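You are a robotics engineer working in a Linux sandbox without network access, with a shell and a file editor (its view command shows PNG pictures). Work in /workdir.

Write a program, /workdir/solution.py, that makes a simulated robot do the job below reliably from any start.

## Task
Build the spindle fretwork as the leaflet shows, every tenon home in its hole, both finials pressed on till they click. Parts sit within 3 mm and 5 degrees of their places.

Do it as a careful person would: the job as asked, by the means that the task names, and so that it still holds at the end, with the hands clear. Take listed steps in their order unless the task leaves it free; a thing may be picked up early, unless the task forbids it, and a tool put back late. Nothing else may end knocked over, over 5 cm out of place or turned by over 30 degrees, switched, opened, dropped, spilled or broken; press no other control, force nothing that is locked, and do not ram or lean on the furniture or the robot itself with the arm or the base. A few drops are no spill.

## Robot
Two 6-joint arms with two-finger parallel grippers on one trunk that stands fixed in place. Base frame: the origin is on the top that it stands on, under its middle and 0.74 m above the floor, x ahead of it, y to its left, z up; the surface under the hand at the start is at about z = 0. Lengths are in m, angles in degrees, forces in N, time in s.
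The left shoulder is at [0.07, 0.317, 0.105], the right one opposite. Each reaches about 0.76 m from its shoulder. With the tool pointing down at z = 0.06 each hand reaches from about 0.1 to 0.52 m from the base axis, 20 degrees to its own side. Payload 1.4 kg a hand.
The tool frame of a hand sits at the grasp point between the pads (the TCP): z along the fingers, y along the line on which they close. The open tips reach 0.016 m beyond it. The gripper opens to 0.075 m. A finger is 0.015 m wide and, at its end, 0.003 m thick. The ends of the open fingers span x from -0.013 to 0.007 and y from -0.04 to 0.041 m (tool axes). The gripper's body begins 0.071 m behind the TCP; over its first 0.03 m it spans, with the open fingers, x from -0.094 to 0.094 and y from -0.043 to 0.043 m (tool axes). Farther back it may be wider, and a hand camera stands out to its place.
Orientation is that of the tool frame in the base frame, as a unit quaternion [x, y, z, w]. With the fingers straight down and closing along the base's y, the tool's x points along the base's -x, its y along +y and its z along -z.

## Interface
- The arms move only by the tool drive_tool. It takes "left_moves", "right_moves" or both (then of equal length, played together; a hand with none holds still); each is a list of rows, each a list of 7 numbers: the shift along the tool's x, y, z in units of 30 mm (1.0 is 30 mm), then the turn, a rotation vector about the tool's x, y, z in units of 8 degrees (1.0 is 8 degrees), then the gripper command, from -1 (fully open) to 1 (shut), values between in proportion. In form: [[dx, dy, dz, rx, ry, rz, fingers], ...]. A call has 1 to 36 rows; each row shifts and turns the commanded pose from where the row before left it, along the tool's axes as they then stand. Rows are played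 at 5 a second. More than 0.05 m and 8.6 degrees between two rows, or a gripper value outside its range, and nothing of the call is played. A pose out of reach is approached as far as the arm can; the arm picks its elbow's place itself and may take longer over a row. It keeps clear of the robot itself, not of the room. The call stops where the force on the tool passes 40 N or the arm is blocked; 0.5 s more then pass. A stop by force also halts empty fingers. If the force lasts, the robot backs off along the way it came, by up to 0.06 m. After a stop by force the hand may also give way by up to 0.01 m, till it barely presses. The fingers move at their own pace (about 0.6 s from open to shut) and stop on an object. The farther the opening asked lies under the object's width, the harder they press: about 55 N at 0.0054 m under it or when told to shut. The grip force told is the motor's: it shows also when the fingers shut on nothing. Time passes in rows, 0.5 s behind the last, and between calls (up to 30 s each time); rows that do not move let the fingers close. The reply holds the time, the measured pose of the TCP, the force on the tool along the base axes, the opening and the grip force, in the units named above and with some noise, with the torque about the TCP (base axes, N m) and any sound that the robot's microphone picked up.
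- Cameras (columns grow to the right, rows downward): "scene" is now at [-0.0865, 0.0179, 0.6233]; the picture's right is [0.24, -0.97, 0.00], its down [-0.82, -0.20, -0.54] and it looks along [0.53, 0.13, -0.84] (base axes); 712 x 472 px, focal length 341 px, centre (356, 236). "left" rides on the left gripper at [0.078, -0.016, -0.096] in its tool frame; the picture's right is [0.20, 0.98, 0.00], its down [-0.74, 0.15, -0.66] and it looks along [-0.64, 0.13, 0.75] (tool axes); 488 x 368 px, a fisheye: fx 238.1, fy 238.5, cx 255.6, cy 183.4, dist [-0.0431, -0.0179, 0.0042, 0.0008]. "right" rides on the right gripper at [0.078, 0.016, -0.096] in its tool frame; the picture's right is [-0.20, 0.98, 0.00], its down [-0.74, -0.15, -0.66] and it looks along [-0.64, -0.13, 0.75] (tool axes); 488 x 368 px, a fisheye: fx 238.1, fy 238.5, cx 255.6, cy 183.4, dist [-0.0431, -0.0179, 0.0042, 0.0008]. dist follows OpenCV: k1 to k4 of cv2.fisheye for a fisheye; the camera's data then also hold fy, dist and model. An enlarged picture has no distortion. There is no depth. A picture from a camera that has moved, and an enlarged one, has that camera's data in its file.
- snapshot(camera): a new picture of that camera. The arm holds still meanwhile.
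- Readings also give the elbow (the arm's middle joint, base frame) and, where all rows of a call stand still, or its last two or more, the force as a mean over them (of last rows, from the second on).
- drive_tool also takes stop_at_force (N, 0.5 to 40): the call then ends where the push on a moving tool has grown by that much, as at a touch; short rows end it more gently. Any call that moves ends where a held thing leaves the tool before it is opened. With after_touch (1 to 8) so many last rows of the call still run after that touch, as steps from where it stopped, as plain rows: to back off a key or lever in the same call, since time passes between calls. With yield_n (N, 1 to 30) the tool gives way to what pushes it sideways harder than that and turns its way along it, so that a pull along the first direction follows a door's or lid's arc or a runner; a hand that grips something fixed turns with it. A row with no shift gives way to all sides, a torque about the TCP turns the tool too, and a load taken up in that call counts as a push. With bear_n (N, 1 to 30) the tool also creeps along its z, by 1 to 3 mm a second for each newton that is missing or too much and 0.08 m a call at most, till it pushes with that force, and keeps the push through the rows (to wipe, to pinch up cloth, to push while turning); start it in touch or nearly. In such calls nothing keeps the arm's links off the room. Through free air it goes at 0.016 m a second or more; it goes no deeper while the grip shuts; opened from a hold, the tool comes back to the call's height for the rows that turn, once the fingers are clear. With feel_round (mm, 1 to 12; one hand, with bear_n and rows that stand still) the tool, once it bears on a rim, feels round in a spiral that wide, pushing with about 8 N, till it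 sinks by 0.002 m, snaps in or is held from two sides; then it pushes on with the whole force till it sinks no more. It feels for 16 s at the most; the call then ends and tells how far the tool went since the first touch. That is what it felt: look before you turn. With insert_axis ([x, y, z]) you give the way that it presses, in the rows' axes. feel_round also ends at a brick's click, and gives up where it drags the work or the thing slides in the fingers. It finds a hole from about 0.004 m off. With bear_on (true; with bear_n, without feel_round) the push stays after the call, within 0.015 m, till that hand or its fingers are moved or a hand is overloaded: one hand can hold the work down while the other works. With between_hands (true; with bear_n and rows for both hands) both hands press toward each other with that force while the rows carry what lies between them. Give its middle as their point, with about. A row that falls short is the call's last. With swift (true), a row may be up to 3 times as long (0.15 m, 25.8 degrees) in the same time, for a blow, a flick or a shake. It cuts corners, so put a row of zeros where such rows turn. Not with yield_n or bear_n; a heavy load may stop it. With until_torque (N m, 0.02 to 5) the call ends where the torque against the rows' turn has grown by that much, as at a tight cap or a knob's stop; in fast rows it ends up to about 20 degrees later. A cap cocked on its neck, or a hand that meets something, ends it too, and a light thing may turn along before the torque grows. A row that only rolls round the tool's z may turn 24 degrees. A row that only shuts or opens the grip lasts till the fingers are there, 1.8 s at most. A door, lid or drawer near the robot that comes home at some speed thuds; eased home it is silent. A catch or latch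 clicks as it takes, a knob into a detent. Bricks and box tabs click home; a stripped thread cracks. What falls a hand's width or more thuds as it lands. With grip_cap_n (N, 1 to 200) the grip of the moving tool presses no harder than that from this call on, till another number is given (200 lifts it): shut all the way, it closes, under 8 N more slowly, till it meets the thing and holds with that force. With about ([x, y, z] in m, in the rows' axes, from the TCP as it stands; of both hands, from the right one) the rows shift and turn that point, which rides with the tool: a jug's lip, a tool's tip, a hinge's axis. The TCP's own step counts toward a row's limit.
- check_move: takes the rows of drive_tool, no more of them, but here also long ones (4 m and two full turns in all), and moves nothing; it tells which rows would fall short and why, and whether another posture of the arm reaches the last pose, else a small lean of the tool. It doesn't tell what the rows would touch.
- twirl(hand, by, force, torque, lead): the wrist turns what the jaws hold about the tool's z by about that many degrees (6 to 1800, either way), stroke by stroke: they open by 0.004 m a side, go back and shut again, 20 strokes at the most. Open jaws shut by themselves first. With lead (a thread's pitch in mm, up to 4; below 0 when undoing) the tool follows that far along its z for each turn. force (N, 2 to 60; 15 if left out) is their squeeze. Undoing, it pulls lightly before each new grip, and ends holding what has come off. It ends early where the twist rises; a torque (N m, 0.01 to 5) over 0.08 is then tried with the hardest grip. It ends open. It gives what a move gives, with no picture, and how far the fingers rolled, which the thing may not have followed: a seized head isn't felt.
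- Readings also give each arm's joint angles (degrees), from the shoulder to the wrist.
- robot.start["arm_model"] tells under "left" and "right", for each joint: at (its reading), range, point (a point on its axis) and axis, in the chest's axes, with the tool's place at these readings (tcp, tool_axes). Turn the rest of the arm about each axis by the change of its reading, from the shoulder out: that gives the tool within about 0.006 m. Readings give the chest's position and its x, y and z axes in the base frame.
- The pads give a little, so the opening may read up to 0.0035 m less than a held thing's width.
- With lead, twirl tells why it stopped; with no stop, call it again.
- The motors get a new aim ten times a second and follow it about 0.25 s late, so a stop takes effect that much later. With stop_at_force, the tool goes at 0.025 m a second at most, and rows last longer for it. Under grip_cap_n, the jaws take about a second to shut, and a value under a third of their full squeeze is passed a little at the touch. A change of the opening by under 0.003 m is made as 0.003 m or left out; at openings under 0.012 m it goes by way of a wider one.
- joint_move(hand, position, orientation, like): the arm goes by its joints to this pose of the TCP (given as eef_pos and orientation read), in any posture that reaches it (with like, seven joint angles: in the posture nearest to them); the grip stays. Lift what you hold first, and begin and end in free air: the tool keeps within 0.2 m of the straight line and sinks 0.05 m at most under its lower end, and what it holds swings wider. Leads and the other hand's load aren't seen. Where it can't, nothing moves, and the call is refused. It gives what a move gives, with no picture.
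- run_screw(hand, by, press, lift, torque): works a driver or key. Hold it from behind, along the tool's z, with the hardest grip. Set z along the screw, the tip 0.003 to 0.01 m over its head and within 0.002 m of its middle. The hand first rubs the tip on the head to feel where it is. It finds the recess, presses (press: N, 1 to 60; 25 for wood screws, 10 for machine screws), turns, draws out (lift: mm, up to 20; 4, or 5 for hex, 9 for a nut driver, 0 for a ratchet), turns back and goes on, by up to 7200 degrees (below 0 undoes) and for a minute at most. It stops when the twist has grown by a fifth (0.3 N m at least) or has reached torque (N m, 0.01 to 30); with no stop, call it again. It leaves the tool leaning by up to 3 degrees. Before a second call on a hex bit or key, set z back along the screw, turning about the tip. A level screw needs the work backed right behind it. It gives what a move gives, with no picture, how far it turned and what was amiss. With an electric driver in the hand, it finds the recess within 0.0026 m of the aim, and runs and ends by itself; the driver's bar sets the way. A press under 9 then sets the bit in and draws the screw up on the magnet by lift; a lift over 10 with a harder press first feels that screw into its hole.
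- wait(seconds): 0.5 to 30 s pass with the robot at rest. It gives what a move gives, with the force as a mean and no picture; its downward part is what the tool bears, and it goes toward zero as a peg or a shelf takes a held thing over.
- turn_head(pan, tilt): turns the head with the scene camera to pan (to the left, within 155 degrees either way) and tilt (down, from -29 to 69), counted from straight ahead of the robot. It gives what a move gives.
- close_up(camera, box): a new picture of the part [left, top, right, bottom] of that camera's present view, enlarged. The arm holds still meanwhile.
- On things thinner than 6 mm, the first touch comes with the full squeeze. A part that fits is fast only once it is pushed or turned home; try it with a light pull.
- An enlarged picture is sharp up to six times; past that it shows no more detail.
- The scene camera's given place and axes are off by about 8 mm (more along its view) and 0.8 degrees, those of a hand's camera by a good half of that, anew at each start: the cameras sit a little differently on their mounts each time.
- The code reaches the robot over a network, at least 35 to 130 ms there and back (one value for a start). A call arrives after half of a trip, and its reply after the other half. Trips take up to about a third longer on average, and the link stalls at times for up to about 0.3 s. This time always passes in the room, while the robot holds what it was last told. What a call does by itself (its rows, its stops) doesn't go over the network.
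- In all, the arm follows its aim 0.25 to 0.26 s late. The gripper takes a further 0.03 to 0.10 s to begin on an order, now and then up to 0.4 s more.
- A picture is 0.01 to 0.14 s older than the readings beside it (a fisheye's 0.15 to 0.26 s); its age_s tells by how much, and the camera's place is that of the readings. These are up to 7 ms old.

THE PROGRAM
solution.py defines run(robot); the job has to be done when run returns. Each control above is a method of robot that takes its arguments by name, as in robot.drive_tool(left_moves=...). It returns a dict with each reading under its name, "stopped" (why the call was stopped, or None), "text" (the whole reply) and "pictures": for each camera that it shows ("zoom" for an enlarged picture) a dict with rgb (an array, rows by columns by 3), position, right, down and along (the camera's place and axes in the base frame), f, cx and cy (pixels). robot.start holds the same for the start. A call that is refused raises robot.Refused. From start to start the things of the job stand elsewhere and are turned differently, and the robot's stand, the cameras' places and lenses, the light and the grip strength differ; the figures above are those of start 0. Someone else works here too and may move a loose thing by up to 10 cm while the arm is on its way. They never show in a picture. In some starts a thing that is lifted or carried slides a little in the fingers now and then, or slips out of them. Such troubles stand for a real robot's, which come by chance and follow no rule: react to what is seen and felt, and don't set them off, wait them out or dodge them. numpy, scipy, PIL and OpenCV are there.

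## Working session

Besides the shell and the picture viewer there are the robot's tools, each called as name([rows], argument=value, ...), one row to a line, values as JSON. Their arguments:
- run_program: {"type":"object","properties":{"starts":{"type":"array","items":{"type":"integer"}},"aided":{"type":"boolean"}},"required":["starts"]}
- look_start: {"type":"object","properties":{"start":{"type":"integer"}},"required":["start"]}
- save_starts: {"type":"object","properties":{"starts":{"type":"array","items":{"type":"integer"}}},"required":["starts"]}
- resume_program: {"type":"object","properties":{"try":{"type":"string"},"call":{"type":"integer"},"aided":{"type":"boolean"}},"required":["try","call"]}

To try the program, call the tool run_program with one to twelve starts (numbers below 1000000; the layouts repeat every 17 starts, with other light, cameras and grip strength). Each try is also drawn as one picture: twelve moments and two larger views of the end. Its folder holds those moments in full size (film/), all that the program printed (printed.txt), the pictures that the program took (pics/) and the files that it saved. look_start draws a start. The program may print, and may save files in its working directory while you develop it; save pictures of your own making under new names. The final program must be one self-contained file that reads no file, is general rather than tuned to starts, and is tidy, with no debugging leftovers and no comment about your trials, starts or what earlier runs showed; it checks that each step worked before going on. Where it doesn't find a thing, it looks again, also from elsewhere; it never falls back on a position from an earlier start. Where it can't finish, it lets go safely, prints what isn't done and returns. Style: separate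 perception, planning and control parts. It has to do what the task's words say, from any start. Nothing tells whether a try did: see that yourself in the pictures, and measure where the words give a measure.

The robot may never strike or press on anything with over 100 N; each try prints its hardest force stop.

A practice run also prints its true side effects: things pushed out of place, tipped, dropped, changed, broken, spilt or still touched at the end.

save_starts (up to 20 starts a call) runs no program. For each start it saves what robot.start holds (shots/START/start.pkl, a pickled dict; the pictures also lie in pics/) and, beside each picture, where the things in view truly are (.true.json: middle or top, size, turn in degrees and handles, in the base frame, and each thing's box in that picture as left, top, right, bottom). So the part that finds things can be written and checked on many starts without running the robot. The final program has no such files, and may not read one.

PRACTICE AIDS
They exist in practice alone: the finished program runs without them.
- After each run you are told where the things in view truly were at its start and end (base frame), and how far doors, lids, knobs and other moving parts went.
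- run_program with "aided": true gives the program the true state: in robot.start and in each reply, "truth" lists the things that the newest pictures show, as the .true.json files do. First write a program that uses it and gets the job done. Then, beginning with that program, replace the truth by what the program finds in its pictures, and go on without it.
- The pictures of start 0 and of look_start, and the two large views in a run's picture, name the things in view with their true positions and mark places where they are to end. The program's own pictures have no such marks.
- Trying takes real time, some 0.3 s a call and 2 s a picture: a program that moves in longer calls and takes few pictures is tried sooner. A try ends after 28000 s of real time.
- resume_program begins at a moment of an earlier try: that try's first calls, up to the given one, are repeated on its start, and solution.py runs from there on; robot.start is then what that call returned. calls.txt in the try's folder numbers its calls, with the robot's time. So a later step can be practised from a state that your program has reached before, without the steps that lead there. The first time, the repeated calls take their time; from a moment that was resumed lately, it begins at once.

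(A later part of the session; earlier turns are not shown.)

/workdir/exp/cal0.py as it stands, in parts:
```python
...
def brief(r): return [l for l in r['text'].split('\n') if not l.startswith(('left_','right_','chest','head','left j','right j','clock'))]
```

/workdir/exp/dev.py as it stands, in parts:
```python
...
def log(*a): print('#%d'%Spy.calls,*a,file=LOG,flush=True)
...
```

```bash
cd /workdir; rm -rf src_v3; cp -r src src_v3; cat > exp/brief.sh <<'EOF'
#!/bin/sh
# brief.sh RUNDIR : one line per action
grep -v "   fit\|   try\|over seat\|picked gap\|== advance\|stops so far: [0-9]*, the hardest at [0-9]* N'\]$" /workdir/runs/$1/log.txt | grep -v "push end .* firm inf" | awk '/push end/{ n=NF; m=0; for(i=12;i<=NF;i++){split($i,a,":"); f=a[2]+0; if(f>m)m=f}; print $1,"  push",$4,"->",$10,"steps",NF-11,"max",m; next} {print}' | cut -c1-${2:-150}
EOF
sh exp/brief.sh 025_start3 | grep -v "judge scene.*home True"
```

```text
#0 == get_ready
#4 search {'bottom rail': 0, 'top rail': 0, 'rack': 0}
#19 learn left
#27 cal left off [-0.2  0.2  0.5  2.4 -0.3 -0.6] [0.4 0.4 1.  0.7 0.2 0.3] mount [ 1.1 -3.3  4.8  0.4  0.1 -0.1] [0.5 0.6 0.6]
#31 == review
#33 open [('post', 1), ('post', 7), ('spindle', 3)]
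#40 search {}
#40 RESULT bott 11, post 11, low  11, spin 12, high 11, spin 11, low  12, post 12, ball 11, ball 11, ball 11, top  11, fini 11, fini 10, rack 12
#40 pick left post tilt16 w28 merit -1.8 at [261.1 538.3  96.5]
#49 put left post tilt16 w28 merit -0.8 at [262.1 538.6 129.6] -> [253.5 128.5  24. ]
#67   push 0.0 -> 1.1 steps 6 max 7
#70   judge left post True h [-0.3] tip [-0.1 -0.3] home True  TRUE [248. 119.  95.] tilt 0
#70 pick left post tilt16 w28 merit -2.0 at [195.1 534.6  96.5]
#80 put left post tilt16 w28 merit -0.8 at [196.  535.9 128.3] -> [264.5 428.2  24. ]
#109   push 0.0 -> 1.3 steps 5 max 5
#112   judge left post True h [0.] tip [-0.6 -0.7] home True  TRUE [260. 418.  95.] tilt 0
#112 pick left spindle tilt16 w14 merit -2.0 at [327.5 541.   87.9]
#124 put left spindle tilt16 w14 merit -1.0 at [324.7 541.8 120.4] -> [257.  228.4  24. ]
#151   push 0.0 -> 1.1 steps 7 max 7
#154   judge left spindle True h [-0.3] tip [-0.5 -1.3] home True  TRUE [252. 218.  86.] tilt 0
#154 pick left spindle tilt16 w14 merit -2.0 at [285.3  -7.9  88. ]
#162 put left spindle tilt16 w14 merit -1.0 at [284.7  -9.  120.7] -> [260.3 328.3  24. ]
#184   push 0.0 -> 1.2 steps 6 max 5
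#187   judge left spindle True h [-0.4] tip [ 0.5 -1.7] home False  TRUE [256. 318.  86.] tilt 0
#187 press left spindle tilt11 w14 merit -0.0 at [260.8 328.4  85.6]
#189   judge left spindle True h [-0.4] tip [ 0.6 -1.9] home False  TRUE [256. 318.  86.] tilt 0
#197   push 0.0 -> 1.3 steps 3 max 12
#200   judge left spindle True h [-0.5] tip [ 0.7 -1.8] home True  TRUE [256. 318.  86.] tilt 0
#200 pick left low dowel tilt16 w10 merit -2.0 at [219.4 -10.   88. ]
#209 put left low dowel tilt16 w10 merit -0.8 at [219.6 -13.3 119.7] -> [254.8 178.3  24. ]
#228   push 0.0 -> 0.6 steps 6 max 6
#231   judge left low dowel True h [-0.1] tip [-0.3 -0.8] home True  TRUE [250. 169.  86.] tilt 0
#231 pick left low dowel tilt16 w10 merit -2.0 at [129.5 532.5  88. ]
#239 put left low dowel tilt16 w10 merit -0.8 at [129.8 532.1 120.3] -> [261.7 378.1  24. ]
#261   push 0.0 -> 1.6 steps 5 max 9
#264   judge left low dowel True h [-0.2] tip [ 0.5 -1.5] home True  TRUE [257. 369.  86.] tilt 0
#264 pick left high dowel tilt16 w10 merit -2.1 at [351.9  -7.1  88. ]
#273 put left high dowel tilt16 w10 merit -0.9 at [352.5  -6.8 118.3] -> [258. 278.  24.]
#298   push 0.0 -> 1.5 steps 6 max 8
#301   judge left high dowel True h [-0.2] tip [-0.2 -1.1] home True  TRUE [254. 268.  86.] tilt 0
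#301 pick left ball tilt25 w29 merit -2.7 at [127.9  -4.   13. ]
#305 TROUBLE in pick the ball is not where it was
#305 == get_ready
#315 search {}
#315 == review
#316   judge scene ball False h [0.] tip  home False  TRUE [328. 182.  13.] tilt 0
#316 open [('ball', 2), ('ball', 4), ('ball', 6)]
#316 search {'ball': 2}
#322 RESULT bott 11, post 11, low  11, spin 12, high 12, spin 11, low  11, post 11, ball 11, ball 11, ball 11, top  11, fini 11, fini 10, rack 12
#322 pick left ball tilt20 w29 merit -2.0 at [172.2 -66.4  13. ]
#332 put left ball tilt20 w29 merit -1.2 at [172.4 -66.7  24. ] -> [255.2 178.8  67. ]
#367   push 68.0 -> 64.8 steps 17 max 14
#370   judge left ball True h [63.] tip  home False  TRUE [251. 169. 130.] tilt 1
#370 press left ball tilt37 w12 merit -3.7 at [256.4 178.3 129.9]
#373   judge left ball True h [63.1] tip  home False  TRUE [251. 169. 130.] tilt 1
#404   push 0.0 -> -0.3 steps 25 max 20
#407   judge left ball True h [-0.3] tip  home True  TRUE [251. 168.  67.] tilt 0
#407 pick left ball tilt20 w29 merit -2.2 at [333.  191.5  12.9]
#416 put left ball tilt20 w29 merit -0.9 at [333.  189.7  24.3] -> [259.2 278.1 109. ]
#448   push 26.0 -> 23.2 steps 17 max 18
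#451   judge left ball True h [22.2] tip  home False  TRUE [254. 268. 131.] tilt 2
#451 press left ball tilt11 w12 merit -0.2 at [259.8 277.8 131. ]
#454   judge left ball True h [22.4] tip  home False  TRUE [254. 268. 131.] tilt 2
#483   push 0.0 -> 1.5 steps 24 max 24
#486   judge left ball True h [-0.1] tip  home True  TRUE [254. 269. 109.] tilt 1
#486 pick left ball tilt25 w29 merit -3.0 at [334.7 403.3  12.9]
#497 put left ball tilt25 w29 merit -1.2 at [336.6 404.1  22.7] -> [261.7 378.1  67.2]
#498 !! ['stopped in row 8 (left hand): the held thing left the tool; the commanded pose is now the measured one']
#498 TROUBLE in travel_to the left arm was stopped: stopped in row 8 (left hand): the held thing left the tool; the commanded pose is now the measured
#498 == get_ready
#506 search {}
#506 == review
#507   judge scene ball False h [0.] tip  home False  TRUE [345. 385.  13.] tilt 0
#507 open [('ball', 6), ('top rail', 4), ('finial', 1)]
#507 search {'ball': 2}
#523 RESULT bott 11, post 10, low  10, spin 11, high 10, spin 11, low  10, post 10, ball 10, ball 12, ball 11, top  10, fini 11, fini 10, rack 11, rac
#523 move_aside ball 
#523 TROUBLE in advance no arm can bring a ball to its place
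#523 == get_ready
#531 search {}
#531 == review
#532 open [('ball', 6), ('top rail', 4), ('finial', 1)]
#532 search {}
#532 RESULT bott 11, post 10, low  10, spin 11, high 10, spin 11, low  10, post 10, ball 10, ball 11, ball 11, top  10, fini 10, fini 9, rack 11
#532 pick left ball tilt16 w29 merit -4.0 at [349.3 395.   13. ]
#542 put left ball tilt16 w29 merit -1.8 at [348.7 395.6  24.6] -> [261.7 377.9  67.2]
#542 TROUBLE in travel_to no free way for the left arm
#542 == get_ready
#550 search {}
#550 == review
#552 open [('ball', 6), ('top rail', 4), ('finial', 1)]
#552 search {}
#552 RESULT bott 11, post 10, low  10, spin 11, high 10, spin 11, low  10, post 10, ball 10, ball 11, ball 11, top  10, fini 10, fini 9, rack 11
#552 put left ball tilt16 w29 merit -3.7 at [186.8 445.5 297.9] -> [261.7 378.   67.2]
#583   push 68.0 -> 66.4 steps 17 max 14
#586   judge left ball True h [64.8] tip  home False  TRUE [258. 368. 131.] tilt 0
#586 press left ball tilt28 w12 merit -5.7 at [261.8 377.9 131.9]
#589   judge left ball True h [64.6] tip  home False  TRUE [258. 368. 131.] tilt 0
#610   push 0.0 -> 0.7 steps 16 max 14
#613   judge left ball True h [-0.2] tip  home True  TRUE [258. 368.  67.] tilt 0
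#613 == review
#615 open [('top rail', 4), ('finial', 1), ('finial', 7)]
#615 pick left top rail tilt20 w40 merit -6.7 at [394.2 249.1   9. ]
#625 put left top rail tilt20 w40 merit -1.9 at [395.5 247.   19.3] -> [258.4 277.7 154.1]
#653   push 0.0 -> 2.0 steps 12 max 7
#660 learn right
#673 cal right off [-0.7  0.  -0.1  1.6 -1.3 -0.3] [0.4 0.4 0.9 0.7 0.3 0.3] mount [-0.8 -1.6 -2.5  0.   0.1 -0.2] [0.5 0.6 0.6]
#673 pick right finial tilt90 w24 merit -5.4 at [ 455.9 -102.    12. ]
#682 put right finial tilt90 w24 merit -1.5 at [ 455.6 -102.3   23.3] -> [252.8 126.8 171.9]
#702   push 3.5 -> 1.9 steps 4 max 1
#705   judge right finial None h [1.7] tip  home False  TRUE [248. 118. 194.] tilt 0
#706   judge scene finial True h [0.7] tip  home False  TRUE [248. 118. 194.] tilt 0
#708 press left finial tilt11 w24 merit -2.3 at [253.2 126.5 193.1]
#712   judge left finial True h [1.5] tip  home False  TRUE [248. 118. 194.] tilt 0
#723 !! ['heard: snap']
#724   push 0.0 -> 0.9 steps 5 max 8
#727   judge left finial True h [1.] tip  home True clicked TRUE [249. 118. 193.] tilt 0
#727 move_aside finial 
#727 pick left finial tilt90 w41 merit -3.9 at [157.  212.5  12. ]
#737 put left finial tilt90 w41 merit -1.7 at [158.1 211.3  25.1] -> [130.  140.5  12. ]
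#753   push 0.0 -> 2.2 steps 5 max 11
#755 pick left finial tilt80 w24 merit -7.7 at [130.1 120.3  11.4]
#764 put left finial tilt80 w24 merit -4.6 at [130.2 121.   22.6] -> [264.  426.7 172. ]
#784   push 3.5 -> 1.6 steps 3 max 1
#787   judge left finial None h [1.2] tip  home False  TRUE [260. 419. 194.] tilt 0
#788   judge scene finial None h [1.2] tip  home False  TRUE [260. 419. 194.] tilt 0
#788 press left finial tilt11 w24 merit -3.3 at [267.3 425.6 193.5]
#790   judge left finial True h [2.] tip  home False  TRUE [260. 419. 194.] tilt 0
#799 !! ['heard: snap']
#800   push 0.0 -> 1.4 steps 4 max 10
#803   judge left finial True h [1.] tip  home True clicked TRUE [259. 418. 193.] tilt 0
#803 == review
#805 open []
```

View /workdir/runs/025_start3/film.png

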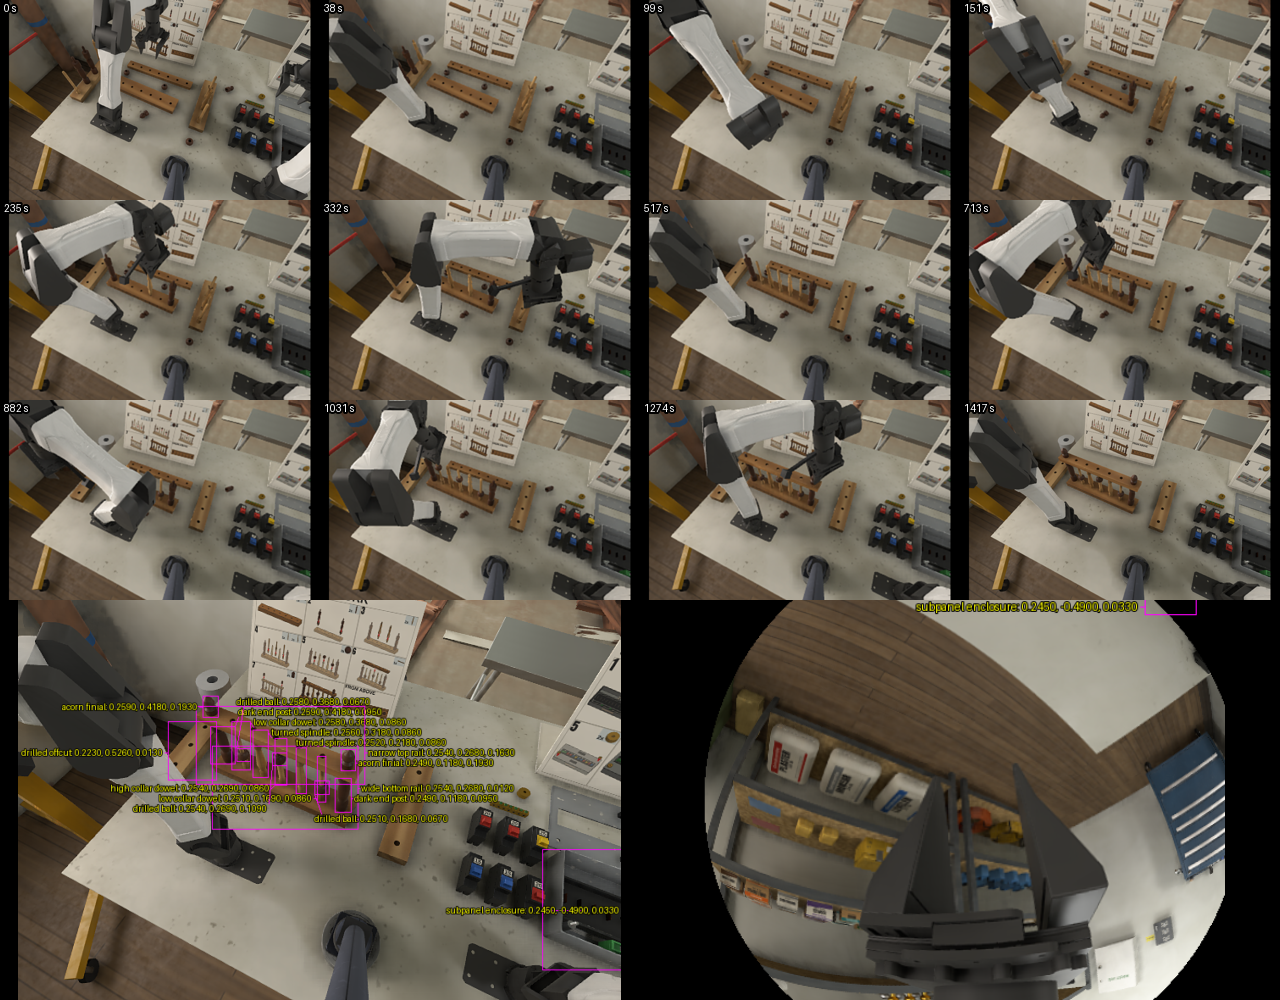

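```bash
cd /workdir; ls; ls runs | tail -12; wc -l src/*.py; cat exp/mk.sh; cat exp/brief.sh; cat exp/full.py
```

```text
__pycache__
exp
pics
runs
shots
solution.py
src
src_v1
src_v2
src_v3
start0
021_start7
022_start0
022_start4
023_start15
023_start3
023_start4
023_start9
024_start0
025_start15
025_start3
025_start4
025_start9
   342 src/a_geometry.py
   120 src/b_arm.py
   206 src/c1_align.py
   272 src/c2_belief.py
   153 src/c3_eyes.py
   148 src/c4_find.py
   426 src/d_plan.py
   159 src/e_control.py
   180 src/f1_survey.py
   186 src/f2_handling.py
   187 src/g_job.py
  2379 total
#!/bin/sh
# mk.sh eN : src + dev wrapper + experiment -> solution.py
cd /workdir; cat src/[a-z]*.py exp/dev.py > solution.py; for f in "$@"; do cat exp/$f.py >> solution.py; done; python3 -m py_compile solution.py
#!/bin/sh
# brief.sh RUNDIR : one line per action
grep -v "   fit\|   try\|over seat\|picked gap\|== advance\|stops so far: [0-9]*, the hardest at [0-9]* N'\]$" /workdir/runs/$1/log.txt | grep -v "push end .* firm inf" | awk '/push end/{ n=NF; m=0; for(i=12;i<=NF;i++){split($i,a,":"); f=a[2]+0; if(f>m)m=f}; print $1,"  push",$4,"->",$10,"steps",NF-11,"max",m; next} {print}' | cut -c1-${2:-150}
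MOST_SETBACKS=6
def run(robot): main(robot,Job.do)
```

```bash
cd /workdir; cat src/a_geometry.py src/b_arm.py
```

```text
"""Builds the spindle fretwork: posts, spindles, dowels, balls, top rail, finials.

Parts of this file: geometry, arm model, perception, planning, control, the job.
Lengths are in metres and angles in radians unless a name says otherwise.
Poses are 4 x 4 matrices; small changes of pose are (shift, rotation vector).
"""
import collections
import copy
import functools
import itertools

import cv2
import numpy as np
from scipy.spatial import ConvexHull
from scipy.spatial.distance import cdist
from scipy.spatial.transform import Rotation

# ======================================================================================
# Geometry
# ======================================================================================

MM = 1e-3
DEG = np.pi / 180
UP = np.array([0.0, 0.0, 1.0])
OUTLINE, CREASE, RIM, GREY = range(4)


def unit(v):
    return v / (np.linalg.norm(v, axis=-1, keepdims=True) + 1e-12)


def heading(angle):
    return np.array([np.cos(angle), np.sin(angle), 0.0])


def rot_x(a):
    c, s = np.cos(a), np.sin(a)
    return np.array([[1, 0, 0], [0, c, -s], [0, s, c]])


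def rot_y(a):
    c, s = np.cos(a), np.sin(a)
    return np.array([[c, 0, s], [0, 1, 0], [-s, 0, c]])


def rot_z(a):
    c, s = np.cos(a), np.sin(a)
    return np.array([[c, -s, 0], [s, c, 0], [0, 0, 1]])


def rot_exp(w):
    return cv2.Rodrigues(np.array(w, float))[0]


def rot_log(R):
    w = 0.5 * np.array([R[2, 1] - R[1, 2], R[0, 2] - R[2, 0], R[1, 0] - R[0, 1]])
    sine, cosine = np.linalg.norm(w), (np.trace(R) - 1) / 2
    if cosine < -0.9:
        return Rotation.from_matrix(R).as_rotvec()
    return w if sine < 1e-9 else w * np.arctan2(sine, cosine) / sine


def angle_between(a, b):
    return np.arctan2(np.linalg.norm(np.cross(a, b)), np.dot(a, b))


def rot_onto(a, b):
    """The shortest turn that takes direction a to direction b."""
    axis = np.cross(a, b)
    if np.linalg.norm(axis) < 1e-9:
        axis = np.cross(a, [0.6, 0.8, 0.0]) + np.cross(a, [0.0, 0.0, 0.1])
    return rot_exp(unit(axis) * angle_between(a, b))


def pose(R=None, p=None):
    T = np.eye(4)
    if R is not None:
        T[:3, :3] = R
    if p is not None:
        T[:3, 3] = p
    return T


def inverse(T):
    return pose(T[:3, :3].T, -T[:3, :3].T @ T[:3, 3])


def carry(T, points):
    return np.asarray(points, float) @ T[:3, :3].T + T[:3, 3]


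def pose_exp(change):
    return pose(rot_exp(change[3:]), change[:3])


def pose_log(T):
    return np.r_[T[:3, 3], rot_log(T[:3, :3])]


def shifted(T, shift):
    return pose(T[:3, :3], T[:3, 3] + shift)


def blend(A, B, t):
    turn = rot_log(A[:3, :3].T @ B[:3, :3])
    return pose(A[:3, :3] @ rot_exp(t * turn), (1 - t) * A[:3, 3] + t * B[:3, 3])


def stride(a, b):
    """The size of a move between two poses, with turns counted at a hand's length."""
    change = pose_log(inverse(a) @ b)
    return max(np.linalg.norm(change[:3]), 0.25 * np.linalg.norm(change[3:]))


def spread(shift, turn):
    """Covariance of a pose from its deviations in mm and degrees (one or three of each)."""
    return np.diag(np.r_[np.ones(3) * shift * MM, np.ones(3) * turn * DEG] ** 2)


def respread(cov, T):
    """Covariance of pose F @ T, given that of pose F."""
    R, p = T[:3, :3], T[:3, 3]
    A = np.zeros((6, 6))
    A[:3, :3] = A[3:, 3:] = R.T
    A[:3, 3:] = R.T @ np.cross(np.eye(3), p).T
    return A @ cov @ A.T


class Turned:
    """A solid of revolution about z. The profile (radius, height; mm) runs counter-clockwise."""

    CELL = 0.25 * MM
    BORDER = 25 * MM

    def __init__(self, profile):
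        self.profile = np.array(profile, float) * MM
        self.steps = np.diff(self.profile, axis=0)
        self.normals = unit(self.steps[:, ::-1] * [1, -1])
        self.radius = self.profile[:, 0].max()
        self.low, self.high = self.profile[:, 1].min(), self.profile[:, 1].max()
        self.middle = np.array([0, 0, (self.low + self.high) / 2])
        self.reach = np.hypot(self.radius, (self.high - self.low) / 2)
        self.field = self._distance_field()

    def _distance_field(self):
        r, h = np.meshgrid(np.arange(0, self.radius + self.BORDER, self.CELL),
                           np.arange(self.low - self.BORDER, self.high + self.BORDER, self.CELL))
        nearest, inside = np.full(r.shape, np.inf), np.zeros(r.shape, bool)
        for (r0, h0), (dr, dh) in zip(self.profile, self.steps):
            t = np.clip(((r - r0) * dr + (h - h0) * dh) / (dr * dr + dh * dh), 0, 1)
            nearest = np.minimum(nearest, np.hypot(r - r0 - t * dr, h - h0 - t * dh))
            if dh:
                inside ^= ((h0 > h) != (h0 + dh > h)) & (r < r0 + (h - h0) * dr / dh)
        return np.where(inside, -nearest, nearest)

    def distance(self, points):
        r = np.hypot(points[..., 0], points[..., 1]) / self.CELL
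        h = (points[..., 2] - self.low + self.BORDER) / self.CELL
        col = np.clip(np.rint(r), 0, self.field.shape[1] - 1)
        row = np.clip(np.rint(h), 0, self.field.shape[0] - 1)
        return self.field[row.astype(int), col.astype(int)] + 0.8 * self.CELL * np.hypot(r - col, h - row)

    def hides(self, eye, points, margin):
        """Which points have their line of sight to the eye cut by this solid, grown by margin."""
        ray, size = eye - points, self.radius + max(margin, 0)
        a = (ray[:, :2] ** 2).sum(1) + 1e-12
        mid = -(ray[:, :2] * points[:, :2]).sum(1) / a
        half = np.sqrt(np.maximum(mid ** 2 - ((points[:, :2] ** 2).sum(1) - size ** 2) / a, 0))
        ends = (np.array([self.low - margin, self.high + margin]) - points[:, 2:]) / (ray[:, 2:] + 1e-12)
        first = np.maximum(np.maximum(mid - half, ends.min(1)), 2 * max(margin, 0) / np.linalg.norm(ray, axis=1))
        last = np.minimum(np.minimum(mid + half, ends.max(1)), 1)
        hit = last > first
        t = first[hit, None] + (last - first)[hit, None] * np.linspace(0.02, 0.98, 20)
        hit[hit] = self.distance(points[hit, None] + t[..., None] * ray[hit, None]).min(1, initial=1) < margin
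        return hit

    def contour(self, eye, step):
        """Edge points seen from the eye: (points, tangents, outward directions, kinds)."""
        away, bearing = max(np.hypot(eye[0], eye[1]), 1e-6), np.arctan2(eye[1], eye[0])
        count, ring = len(self.steps), np.allclose(self.profile[0], self.profile[-1])
        pieces = []

        def spin(rh, angles):
            return np.c_[rh[..., 0] * np.cos(angles), rh[..., 0] * np.sin(angles), rh[..., 1] + 0 * angles]

        for i, (start, run, normal) in enumerate(zip(self.profile, self.steps, self.normals)):
            if normal[0] > 0.05:
                cosine = (normal @ start - normal[1] * eye[2]) / (normal[0] * away)
                n = max(1, round(np.linalg.norm(run) / step))
                for side in (-1, 1) if abs(cosine) < 0.97 else ():
                    angles = np.full(n, bearing + side * np.arccos(cosine))
                    along = start + run * ((np.arange(n) + 0.5) / n)[:, None]
                    pieces.append((spin(along, angles), spin(run, angles), spin(normal, angles), np.full(n, OUTLINE)))
            if i == 0 and not ring:
                continue
            before = self.normals[(i - 1) % count]
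            bend = np.arctan2(before[0] * normal[1] - before[1] * normal[0], before @ normal)
            n = max(12, round(2 * np.pi * start[0] / step))
            angles = (np.arange(n) + 0.5) * 2 * np.pi / n
            sight = np.c_[away * np.cos(angles) - start[0], np.full(n, eye[2] - start[1])]
            facing = sight @ np.array([before, normal]).T > 0
            bore = min(before[0], normal[0]) < -0.95
            outline = (facing[:, 0] != facing[:, 1]) & (bend > 0)
            crease = facing.all(1) & (bend > 0) & (bore or bend > 60 * DEG)
            keep = outline | crease
            angles = angles[keep] + bearing
            outward = np.array([-1.0, 0.0]) if bore else before + normal
            kinds = np.where(bore, RIM, np.where(outline[keep], OUTLINE, CREASE))
            pieces.append((spin(start, angles), spin(np.array([1.0, 0.0]), angles + np.pi / 2),
                           spin(outward, angles), kinds))
        pieces = [np.concatenate(column) for column in zip(*pieces)]
        seen = ~self.hides(eye, pieces[0], -0.3 * MM)
        return [column[seen] for column in pieces]

    def spheres(self):
        """Balls (x, y, z, radius) that stand in for the solid in clearance checks."""
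        heights = np.linspace(self.low + 4 * MM, self.high - 4 * MM, max(2, int((self.high - self.low) / (8 * MM))))
        probes = np.c_[np.full(len(heights), self.radius), 0 * heights, heights]
        return np.c_[probes * UP, self.radius - np.maximum(self.distance(probes), 0)]


class Convex:
    """The convex hull of some corners."""

    def __init__(self, corners):
        self.corners = np.array(corners, float)
        self.faces = np.unique(ConvexHull(self.corners).equations.round(7), axis=0)
        self.middle = (self.corners.min(0) + self.corners.max(0)) / 2
        self.reach = np.linalg.norm(self.corners - self.middle, axis=1).max()

    def distance(self, points):
        return (points @ self.faces[:, :3].T + self.faces[:, 3]).max(-1)

    def hides(self, eye, points, margin):
        ray = eye - points
        height = points @ self.faces[:, :3].T + self.faces[:, 3] - margin
        slope = ray @ self.faces[:, :3].T + 1e-12
        t = -height / slope
        first = np.maximum(np.where(slope < 0, t, 0).max(1), 4 * max(margin, 0) / np.linalg.norm(ray, axis=1))
        return np.minimum(np.where(slope > 0, t, 1).min(1), 1) > first


class Bar(Convex):
    """A block, long in x, with its origin under its middle and a row of holes in its top."""

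    def __init__(self, size, holes=(), bore=0.0):
        self.size = np.array(size, float) * MM
        self.half = self.size / 2
        self.holes = np.array([[x * MM, 0, self.size[2]] for x in holes]).reshape(-1, 3)
        self.bore = bore * MM
        super().__init__(np.array(list(itertools.product((-1, 1), (-1, 1), (0, 2)))) * self.half)

    def distance(self, points):
        beyond = np.abs(points - self.middle) - self.half
        return np.linalg.norm(np.maximum(beyond, 0), axis=-1) + np.minimum(beyond.max(-1), 0)

    def contour(self, eye, step):
        axes, sight, pieces = np.eye(3), eye - self.middle, []
        for a, sb, sc in itertools.product(range(3), (-1, 1), (-1, 1)):
            b, c = (a + 1) % 3, (a + 2) % 3
            facing = int(sb * sight[b] > self.half[b]) + int(sc * sight[c] > self.half[c])
            if facing:
                n = max(4, round(self.size[a] / step / (2 if a == 0 else 1)))
                outward = sb * axes[b] + sc * axes[c]
                along = ((np.arange(n) + 0.5) / n * 2 - 1)[:, None] * axes[a]
                pieces.append((self.middle + (along + outward) * self.half, np.tile(axes[a], (n, 1)),
                               np.tile(outward, (n, 1)), np.full(n, OUTLINE if facing == 1 else CREASE)))
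        n = max(12, round(2 * np.pi * self.bore / step))
        spokes = np.array([heading(a) for a in np.arange(n) * 2 * np.pi / n])
        for hole in self.holes if sight[2] > self.half[2] else ():
            pieces.append((hole + self.bore * spokes, np.cross(UP, spokes), -spokes, np.full(n, RIM)))
        return [np.concatenate(column) for column in zip(*pieces)]

    def spheres(self):
        r = self.half[2]
        grid = itertools.product(np.linspace(r - self.half[0], self.half[0] - r, 25), (r - self.half[1], 0, self.half[1] - r))
        return np.array([[x, y, r, r] for x, y in grid])


class Jaws:
    """The outline of both open fingers in the tool's frame, as the hand's camera sees it; corners are those of one (mm)."""

    def __init__(self, corners):
        self.corners = [np.array(corners) * (1, sign, 1) * MM for sign in (-1, 1)]
        self.middle, self.reach = np.zeros(3), 50 * MM

    def contour(self, eye, step):
        pieces = []
        for corners in self.corners:
            for start, end in zip(corners, corners[1:]):
                n = max(2, round(np.linalg.norm(end - start) / step / (1 if end[2] + start[2] > 0 else 2)))
                points = start + (end - start) * ((np.arange(n) + 0.5) / n)[:, None]
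                pieces.append((points, np.tile(unit(end - start), (n, 1)), points - corners.mean(0), np.full(n, GREY)))
        return [np.concatenate(column) for column in zip(*pieces)]


class Cloud:
    """A set of balls (x, y, z, radius)."""

    def __init__(self, balls):
        self.balls = np.asarray(balls, float)
        self.middle = self.balls[:, :3].mean(0)
        self.reach = (np.linalg.norm(self.balls[:, :3] - self.middle, axis=1) + self.balls[:, 3]).max()

    def distance(self, points):
        return (cdist(points, self.balls[:, :3]) - self.balls[:, 3]).min(1)

    def hides(self, eye, points, margin):
        rays, centres = unit(points - eye), self.balls[:, :3] - eye
        along = rays @ centres.T
        near = (centres ** 2).sum(1) - along ** 2 < (self.balls[:, 3] + margin) ** 2
        return (near & (along > 0) & (along < np.linalg.norm(points - eye, axis=1)[:, None])).any(1)


# The kit. Rods have their origin at the lower shoulder, balls in the middle, finials at the mouth.
TENON = [(0, -19), (3.3, -19), (5, -16), (5, 0)]
TIP = [(5, 138), (2.6, 143), (0, 143)]


def dowel_shape(collar):
    return Turned(TENON + [(8.8, 0), (8.8, 8.2), (6.5, 13.7), (6.5, collar - 6), (9.5, collar - 2), (9.5, collar),
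                           (5, collar)] + TIP)


SHAPES = {
    "post": Turned(TENON + [(14, 0), (14, 26), (9, 33.4), (12.4, 50), (12.4, 80), (9, 97), (14, 104.2), (14, 130),
                            (4.7, 130), (4.7, 155), (2.4, 160), (0, 160)]),
    "spindle": Turned(TENON + [(8.6, 0), (8.8, 12.3), (6, 18.3), (11.5, 40), (6, 87.7), (9, 96.6), (7, 103.8), (7, 129),
                               (5, 129)] + TIP),
    "low dowel": dowel_shape(30),
    "high dowel": dowel_shape(72),
    "ball": Turned([(5.3, -11.5), (6.8, -13)] + [(15 * np.cos(a), 15 * np.sin(a)) for a in np.linspace(-60, 60, 11) * DEG]
                   + [(6.8, 13), (5.3, 11.5), (5.3, -11.5)]),
    "finial": Turned([(0, 14), (5.2, 14), (5.2, 1), (6.2, 0), (12, 0), (12, 12.3), (8, 16), (12, 24.4), (9, 33.7), (1.2, 41),
                      (0, 41)]),
    "bottom rail": Bar((350, 70, 24), range(-150, 151, 50), 5.3),
    "top rail": Bar((350, 40, 18), range(-150, 151, 50), 5.5),
    "rack": Bar((260, 60, 26), (-99, -33, 33, 99), 5.3),
    "fingers": Jaws([(-44.8, 39.2, -28), (-6.9, 37.2, 14.3), (4.4, 37.8, 16.7), (6.4, 39.8, 15), (5.8, 44.9, -11.4),
                     (6.1, 57.3, -42)]),
}
RODS = ("post", "spindle", "low dowel", "high dowel")


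# ======================================================================================
# The arm's build
# ======================================================================================

SIDES = {"left": 1.0, "right": -1.0}
LOWEST = np.array([-148, -88, 2, -88, -88, -118]) * DEG
HIGHEST = np.array([148, 118, 175, 88, 88, 118]) * DEG
SHOULDER, UPPER_ARM, FOREARM, WRIST, TCP = np.array(
    [(20, 0, 0), (0, 0, 264), (-60, 0, 245), (0, 0, 74), (44, 0, 166.3)]) * MM
JOINTS = [(np.zeros(3), 2), (SHOULDER, 1), (UPPER_ARM, 1), (FOREARM, 1), (WRIST, 0), (np.zeros(3), 2)]
JOINT_STIFFNESS = np.array([300, 300, 300, 5.5, 5.5, 5.5])  # N m per radian
PARKED = {side: np.array([128 * sign, 5, 72, 85, 0, 0]) * DEG for side, sign in SIDES.items()}
TUCKED = np.array([0, -36, 92, 76, 0, 0]) * DEG
AT_WORK = np.array([0, 25, 73, 82, 0, 0]) * DEG
WIDEST_GAP = 75 * MM


def arm_foot(side):
    return np.array([0.06, 0.3 * SIDES[side], 0.105])


def link_poses(side, joints):
    """The frames behind each of the six joints and the tool's frame, for one or many postures."""
    cosines, sines = np.cos(joints), np.sin(joints)
    frames = [pose(p=arm_foot(side))]
    for k, (offset, axis) in enumerate(JOINTS):
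        a, b = (axis + 1) % 3, (axis + 2) % 3
        step = np.zeros(cosines.shape[:-1] + (4, 4))
        step[..., axis, axis] = step[..., 3, 3] = 1
        step[..., a, a] = step[..., b, b] = cosines[..., k]
        step[..., a, b], step[..., b, a], step[..., :3, 3] = -sines[..., k], sines[..., k], offset
        frames.append(frames[-1] @ step)
    return frames[1:] + [frames[-1] @ pose(p=TCP)]


def tool_pose(side, joints):
    return link_poses(side, joints)[-1]


def joints_for(side, T):
    """The posture that brings the tool to pose T, or None if that is too far away."""
    wrist = T[:3, 3] - T[:3, :3] @ TCP - arm_foot(side)
    yaw = np.arctan2(wrist[1], wrist[0])
    R = rot_z(-yaw) @ T[:3, :3]
    swing, pitch = -np.arcsin(np.clip(R[1, 2], -1, 1)), np.arctan2(R[0, 2], R[2, 2])
    pitch += 2 * np.pi if pitch < -np.pi / 2 else 0
    rest = rot_x(-swing) @ rot_y(-pitch) @ R
    out = np.hypot(wrist[0], wrist[1]) - SHOULDER[0] - WRIST[2] * np.sin(pitch)
    high = wrist[2] - WRIST[2] * np.cos(pitch)
    upper, fore = UPPER_ARM[2], np.linalg.norm(FOREARM)
    cosine = (out ** 2 + high ** 2 - upper ** 2 - fore ** 2) / (2 * upper * fore)
    if abs(cosine) > 1:
        return None
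    bend = np.arccos(cosine)
    lean = np.arctan2(out, high) - np.arctan2(fore * np.sin(bend), upper + fore * cosine)
    elbow = bend + np.arctan2(-FOREARM[0], FOREARM[2])
    return np.array([yaw, lean, elbow, pitch - lean - elbow, swing, np.arctan2(rest[1, 0], rest[0, 0])])


def joint_room(side, joints):
    """How far (radians) postures stay from the joints' stops, a straight elbow and the arm's own axis."""
    wrist = link_poses(side, joints)[4][..., :2, 3] - arm_foot(side)[:2]
    outward = wrist[..., 0] * np.cos(joints[..., 0]) + wrist[..., 1] * np.sin(joints[..., 0])
    stops = np.minimum(joints - LOWEST, HIGHEST - joints).min(-1)
    return np.minimum(stops, np.minimum((joints[..., 2] - 28 * DEG) / 2, (outward - 0.06) / 0.2))


def joint_levers(side, joints):
    """The torque on each joint for each component of a force at the TCP and a torque about it."""
    frames = link_poses(side, joints)
    axes = np.array([frame[:3, axis] for frame, (_, axis) in zip(frames, JOINTS)])
    return np.c_[np.cross(axes, frames[-1][:3, 3] - np.array(frames[:6])[:, :3, 3]), axes]


def string_of_balls(start, end, count):
    return np.linspace(start, end, count) * MM


LINK_BALLS = {
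    0: string_of_balls((0, 0, -70, 48), (20, 0, 0, 55), 3),
    1: string_of_balls((0, 0, 40, 45), (0, 0, 264, 48), 7),
    2: string_of_balls((-45, 0, 20, 45), (-60, 0, 245, 40), 8),
    3: np.r_[string_of_balls((-35, 0, 35, 36), (-35, 0, 74, 36), 2), string_of_balls((-70, 0, 74, 34), (0, 0, 74, 36), 2)],
}
POLE = Cloud(string_of_balls((0, 0, 0, 50), (0, 0, 600, 45), 16))

# A finger in rows from tip to root: z, least x, greatest x, thickness (mm, tool frame).
FINGER = np.array([(16, -5, 4, 3), (0, -18, 5, 4.5), (-16, -34, 6, 7.5), (-62, -94, 8, 22)], float)


def finger_hulls(gap):
    """Both fingers as convex pieces in the tool's frame."""
    return [Convex([(x * MM, sign * (gap / 2 + y * MM), z * MM)
                    for z, least, most, thick in rows for x in (least, most) for y in (0, thick)])
            for sign in (-1, 1) for rows in (FINGER[:3], FINGER[2:])]


@functools.lru_cache(maxsize=None)
def hand_balls(side, gap_mm):
    """Balls that stand in for the hand, in the tool's frame; the camera and its stalk come last."""
    balls = []
    for z in (14.5, 9, 3, -4, -12, -21, -31, -42, -54):
        least, most, thick = (np.interp(-z, -FINGER[:, 0], FINGER[:, k]) for k in (1, 2, 3))
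        across = np.linspace(least + thick / 2, most - thick / 2, 2 + int((most - least) / max(thick, 8)))
        balls += [(x, sign * (gap_mm + thick) / 2, z, thick / 2) for x in across for sign in (-1, 1)]
    half = max(32, gap_mm / 2 + 14)
    balls += [(x, y, -79, 16) for x in np.linspace(-80, -7, 4) for y in np.linspace(-half, half, 5)]
    balls += [(-44, 0, z, 33) for z in (-105, -130)]
    balls += list(np.linspace((-5, 0, -123, 8), (88, -16 * SIDES[side], -106, 8), 9)) + [(88, -16 * SIDES[side], -106, 18)]
    return np.array(balls) * MM


def arm_balls(side, joints, gap, load=()):
    """Centres (postures by balls by 3) and radii for the whole arm; load holds further balls in the tool's frame."""
    frames = link_poses(side, np.atleast_2d(joints))
    groups = {**LINK_BALLS, 6: np.r_[hand_balls(side, round(gap / MM)), np.reshape(load, (-1, 4))]}
    centres = [balls[:, :3] @ frames[k][:, :3, :3].transpose(0, 2, 1) + frames[k][:, None, :3, 3] for k, balls in groups.items()]
    return np.concatenate(centres, 1), np.concatenate([balls[:, 3] for balls in groups.values()])
```

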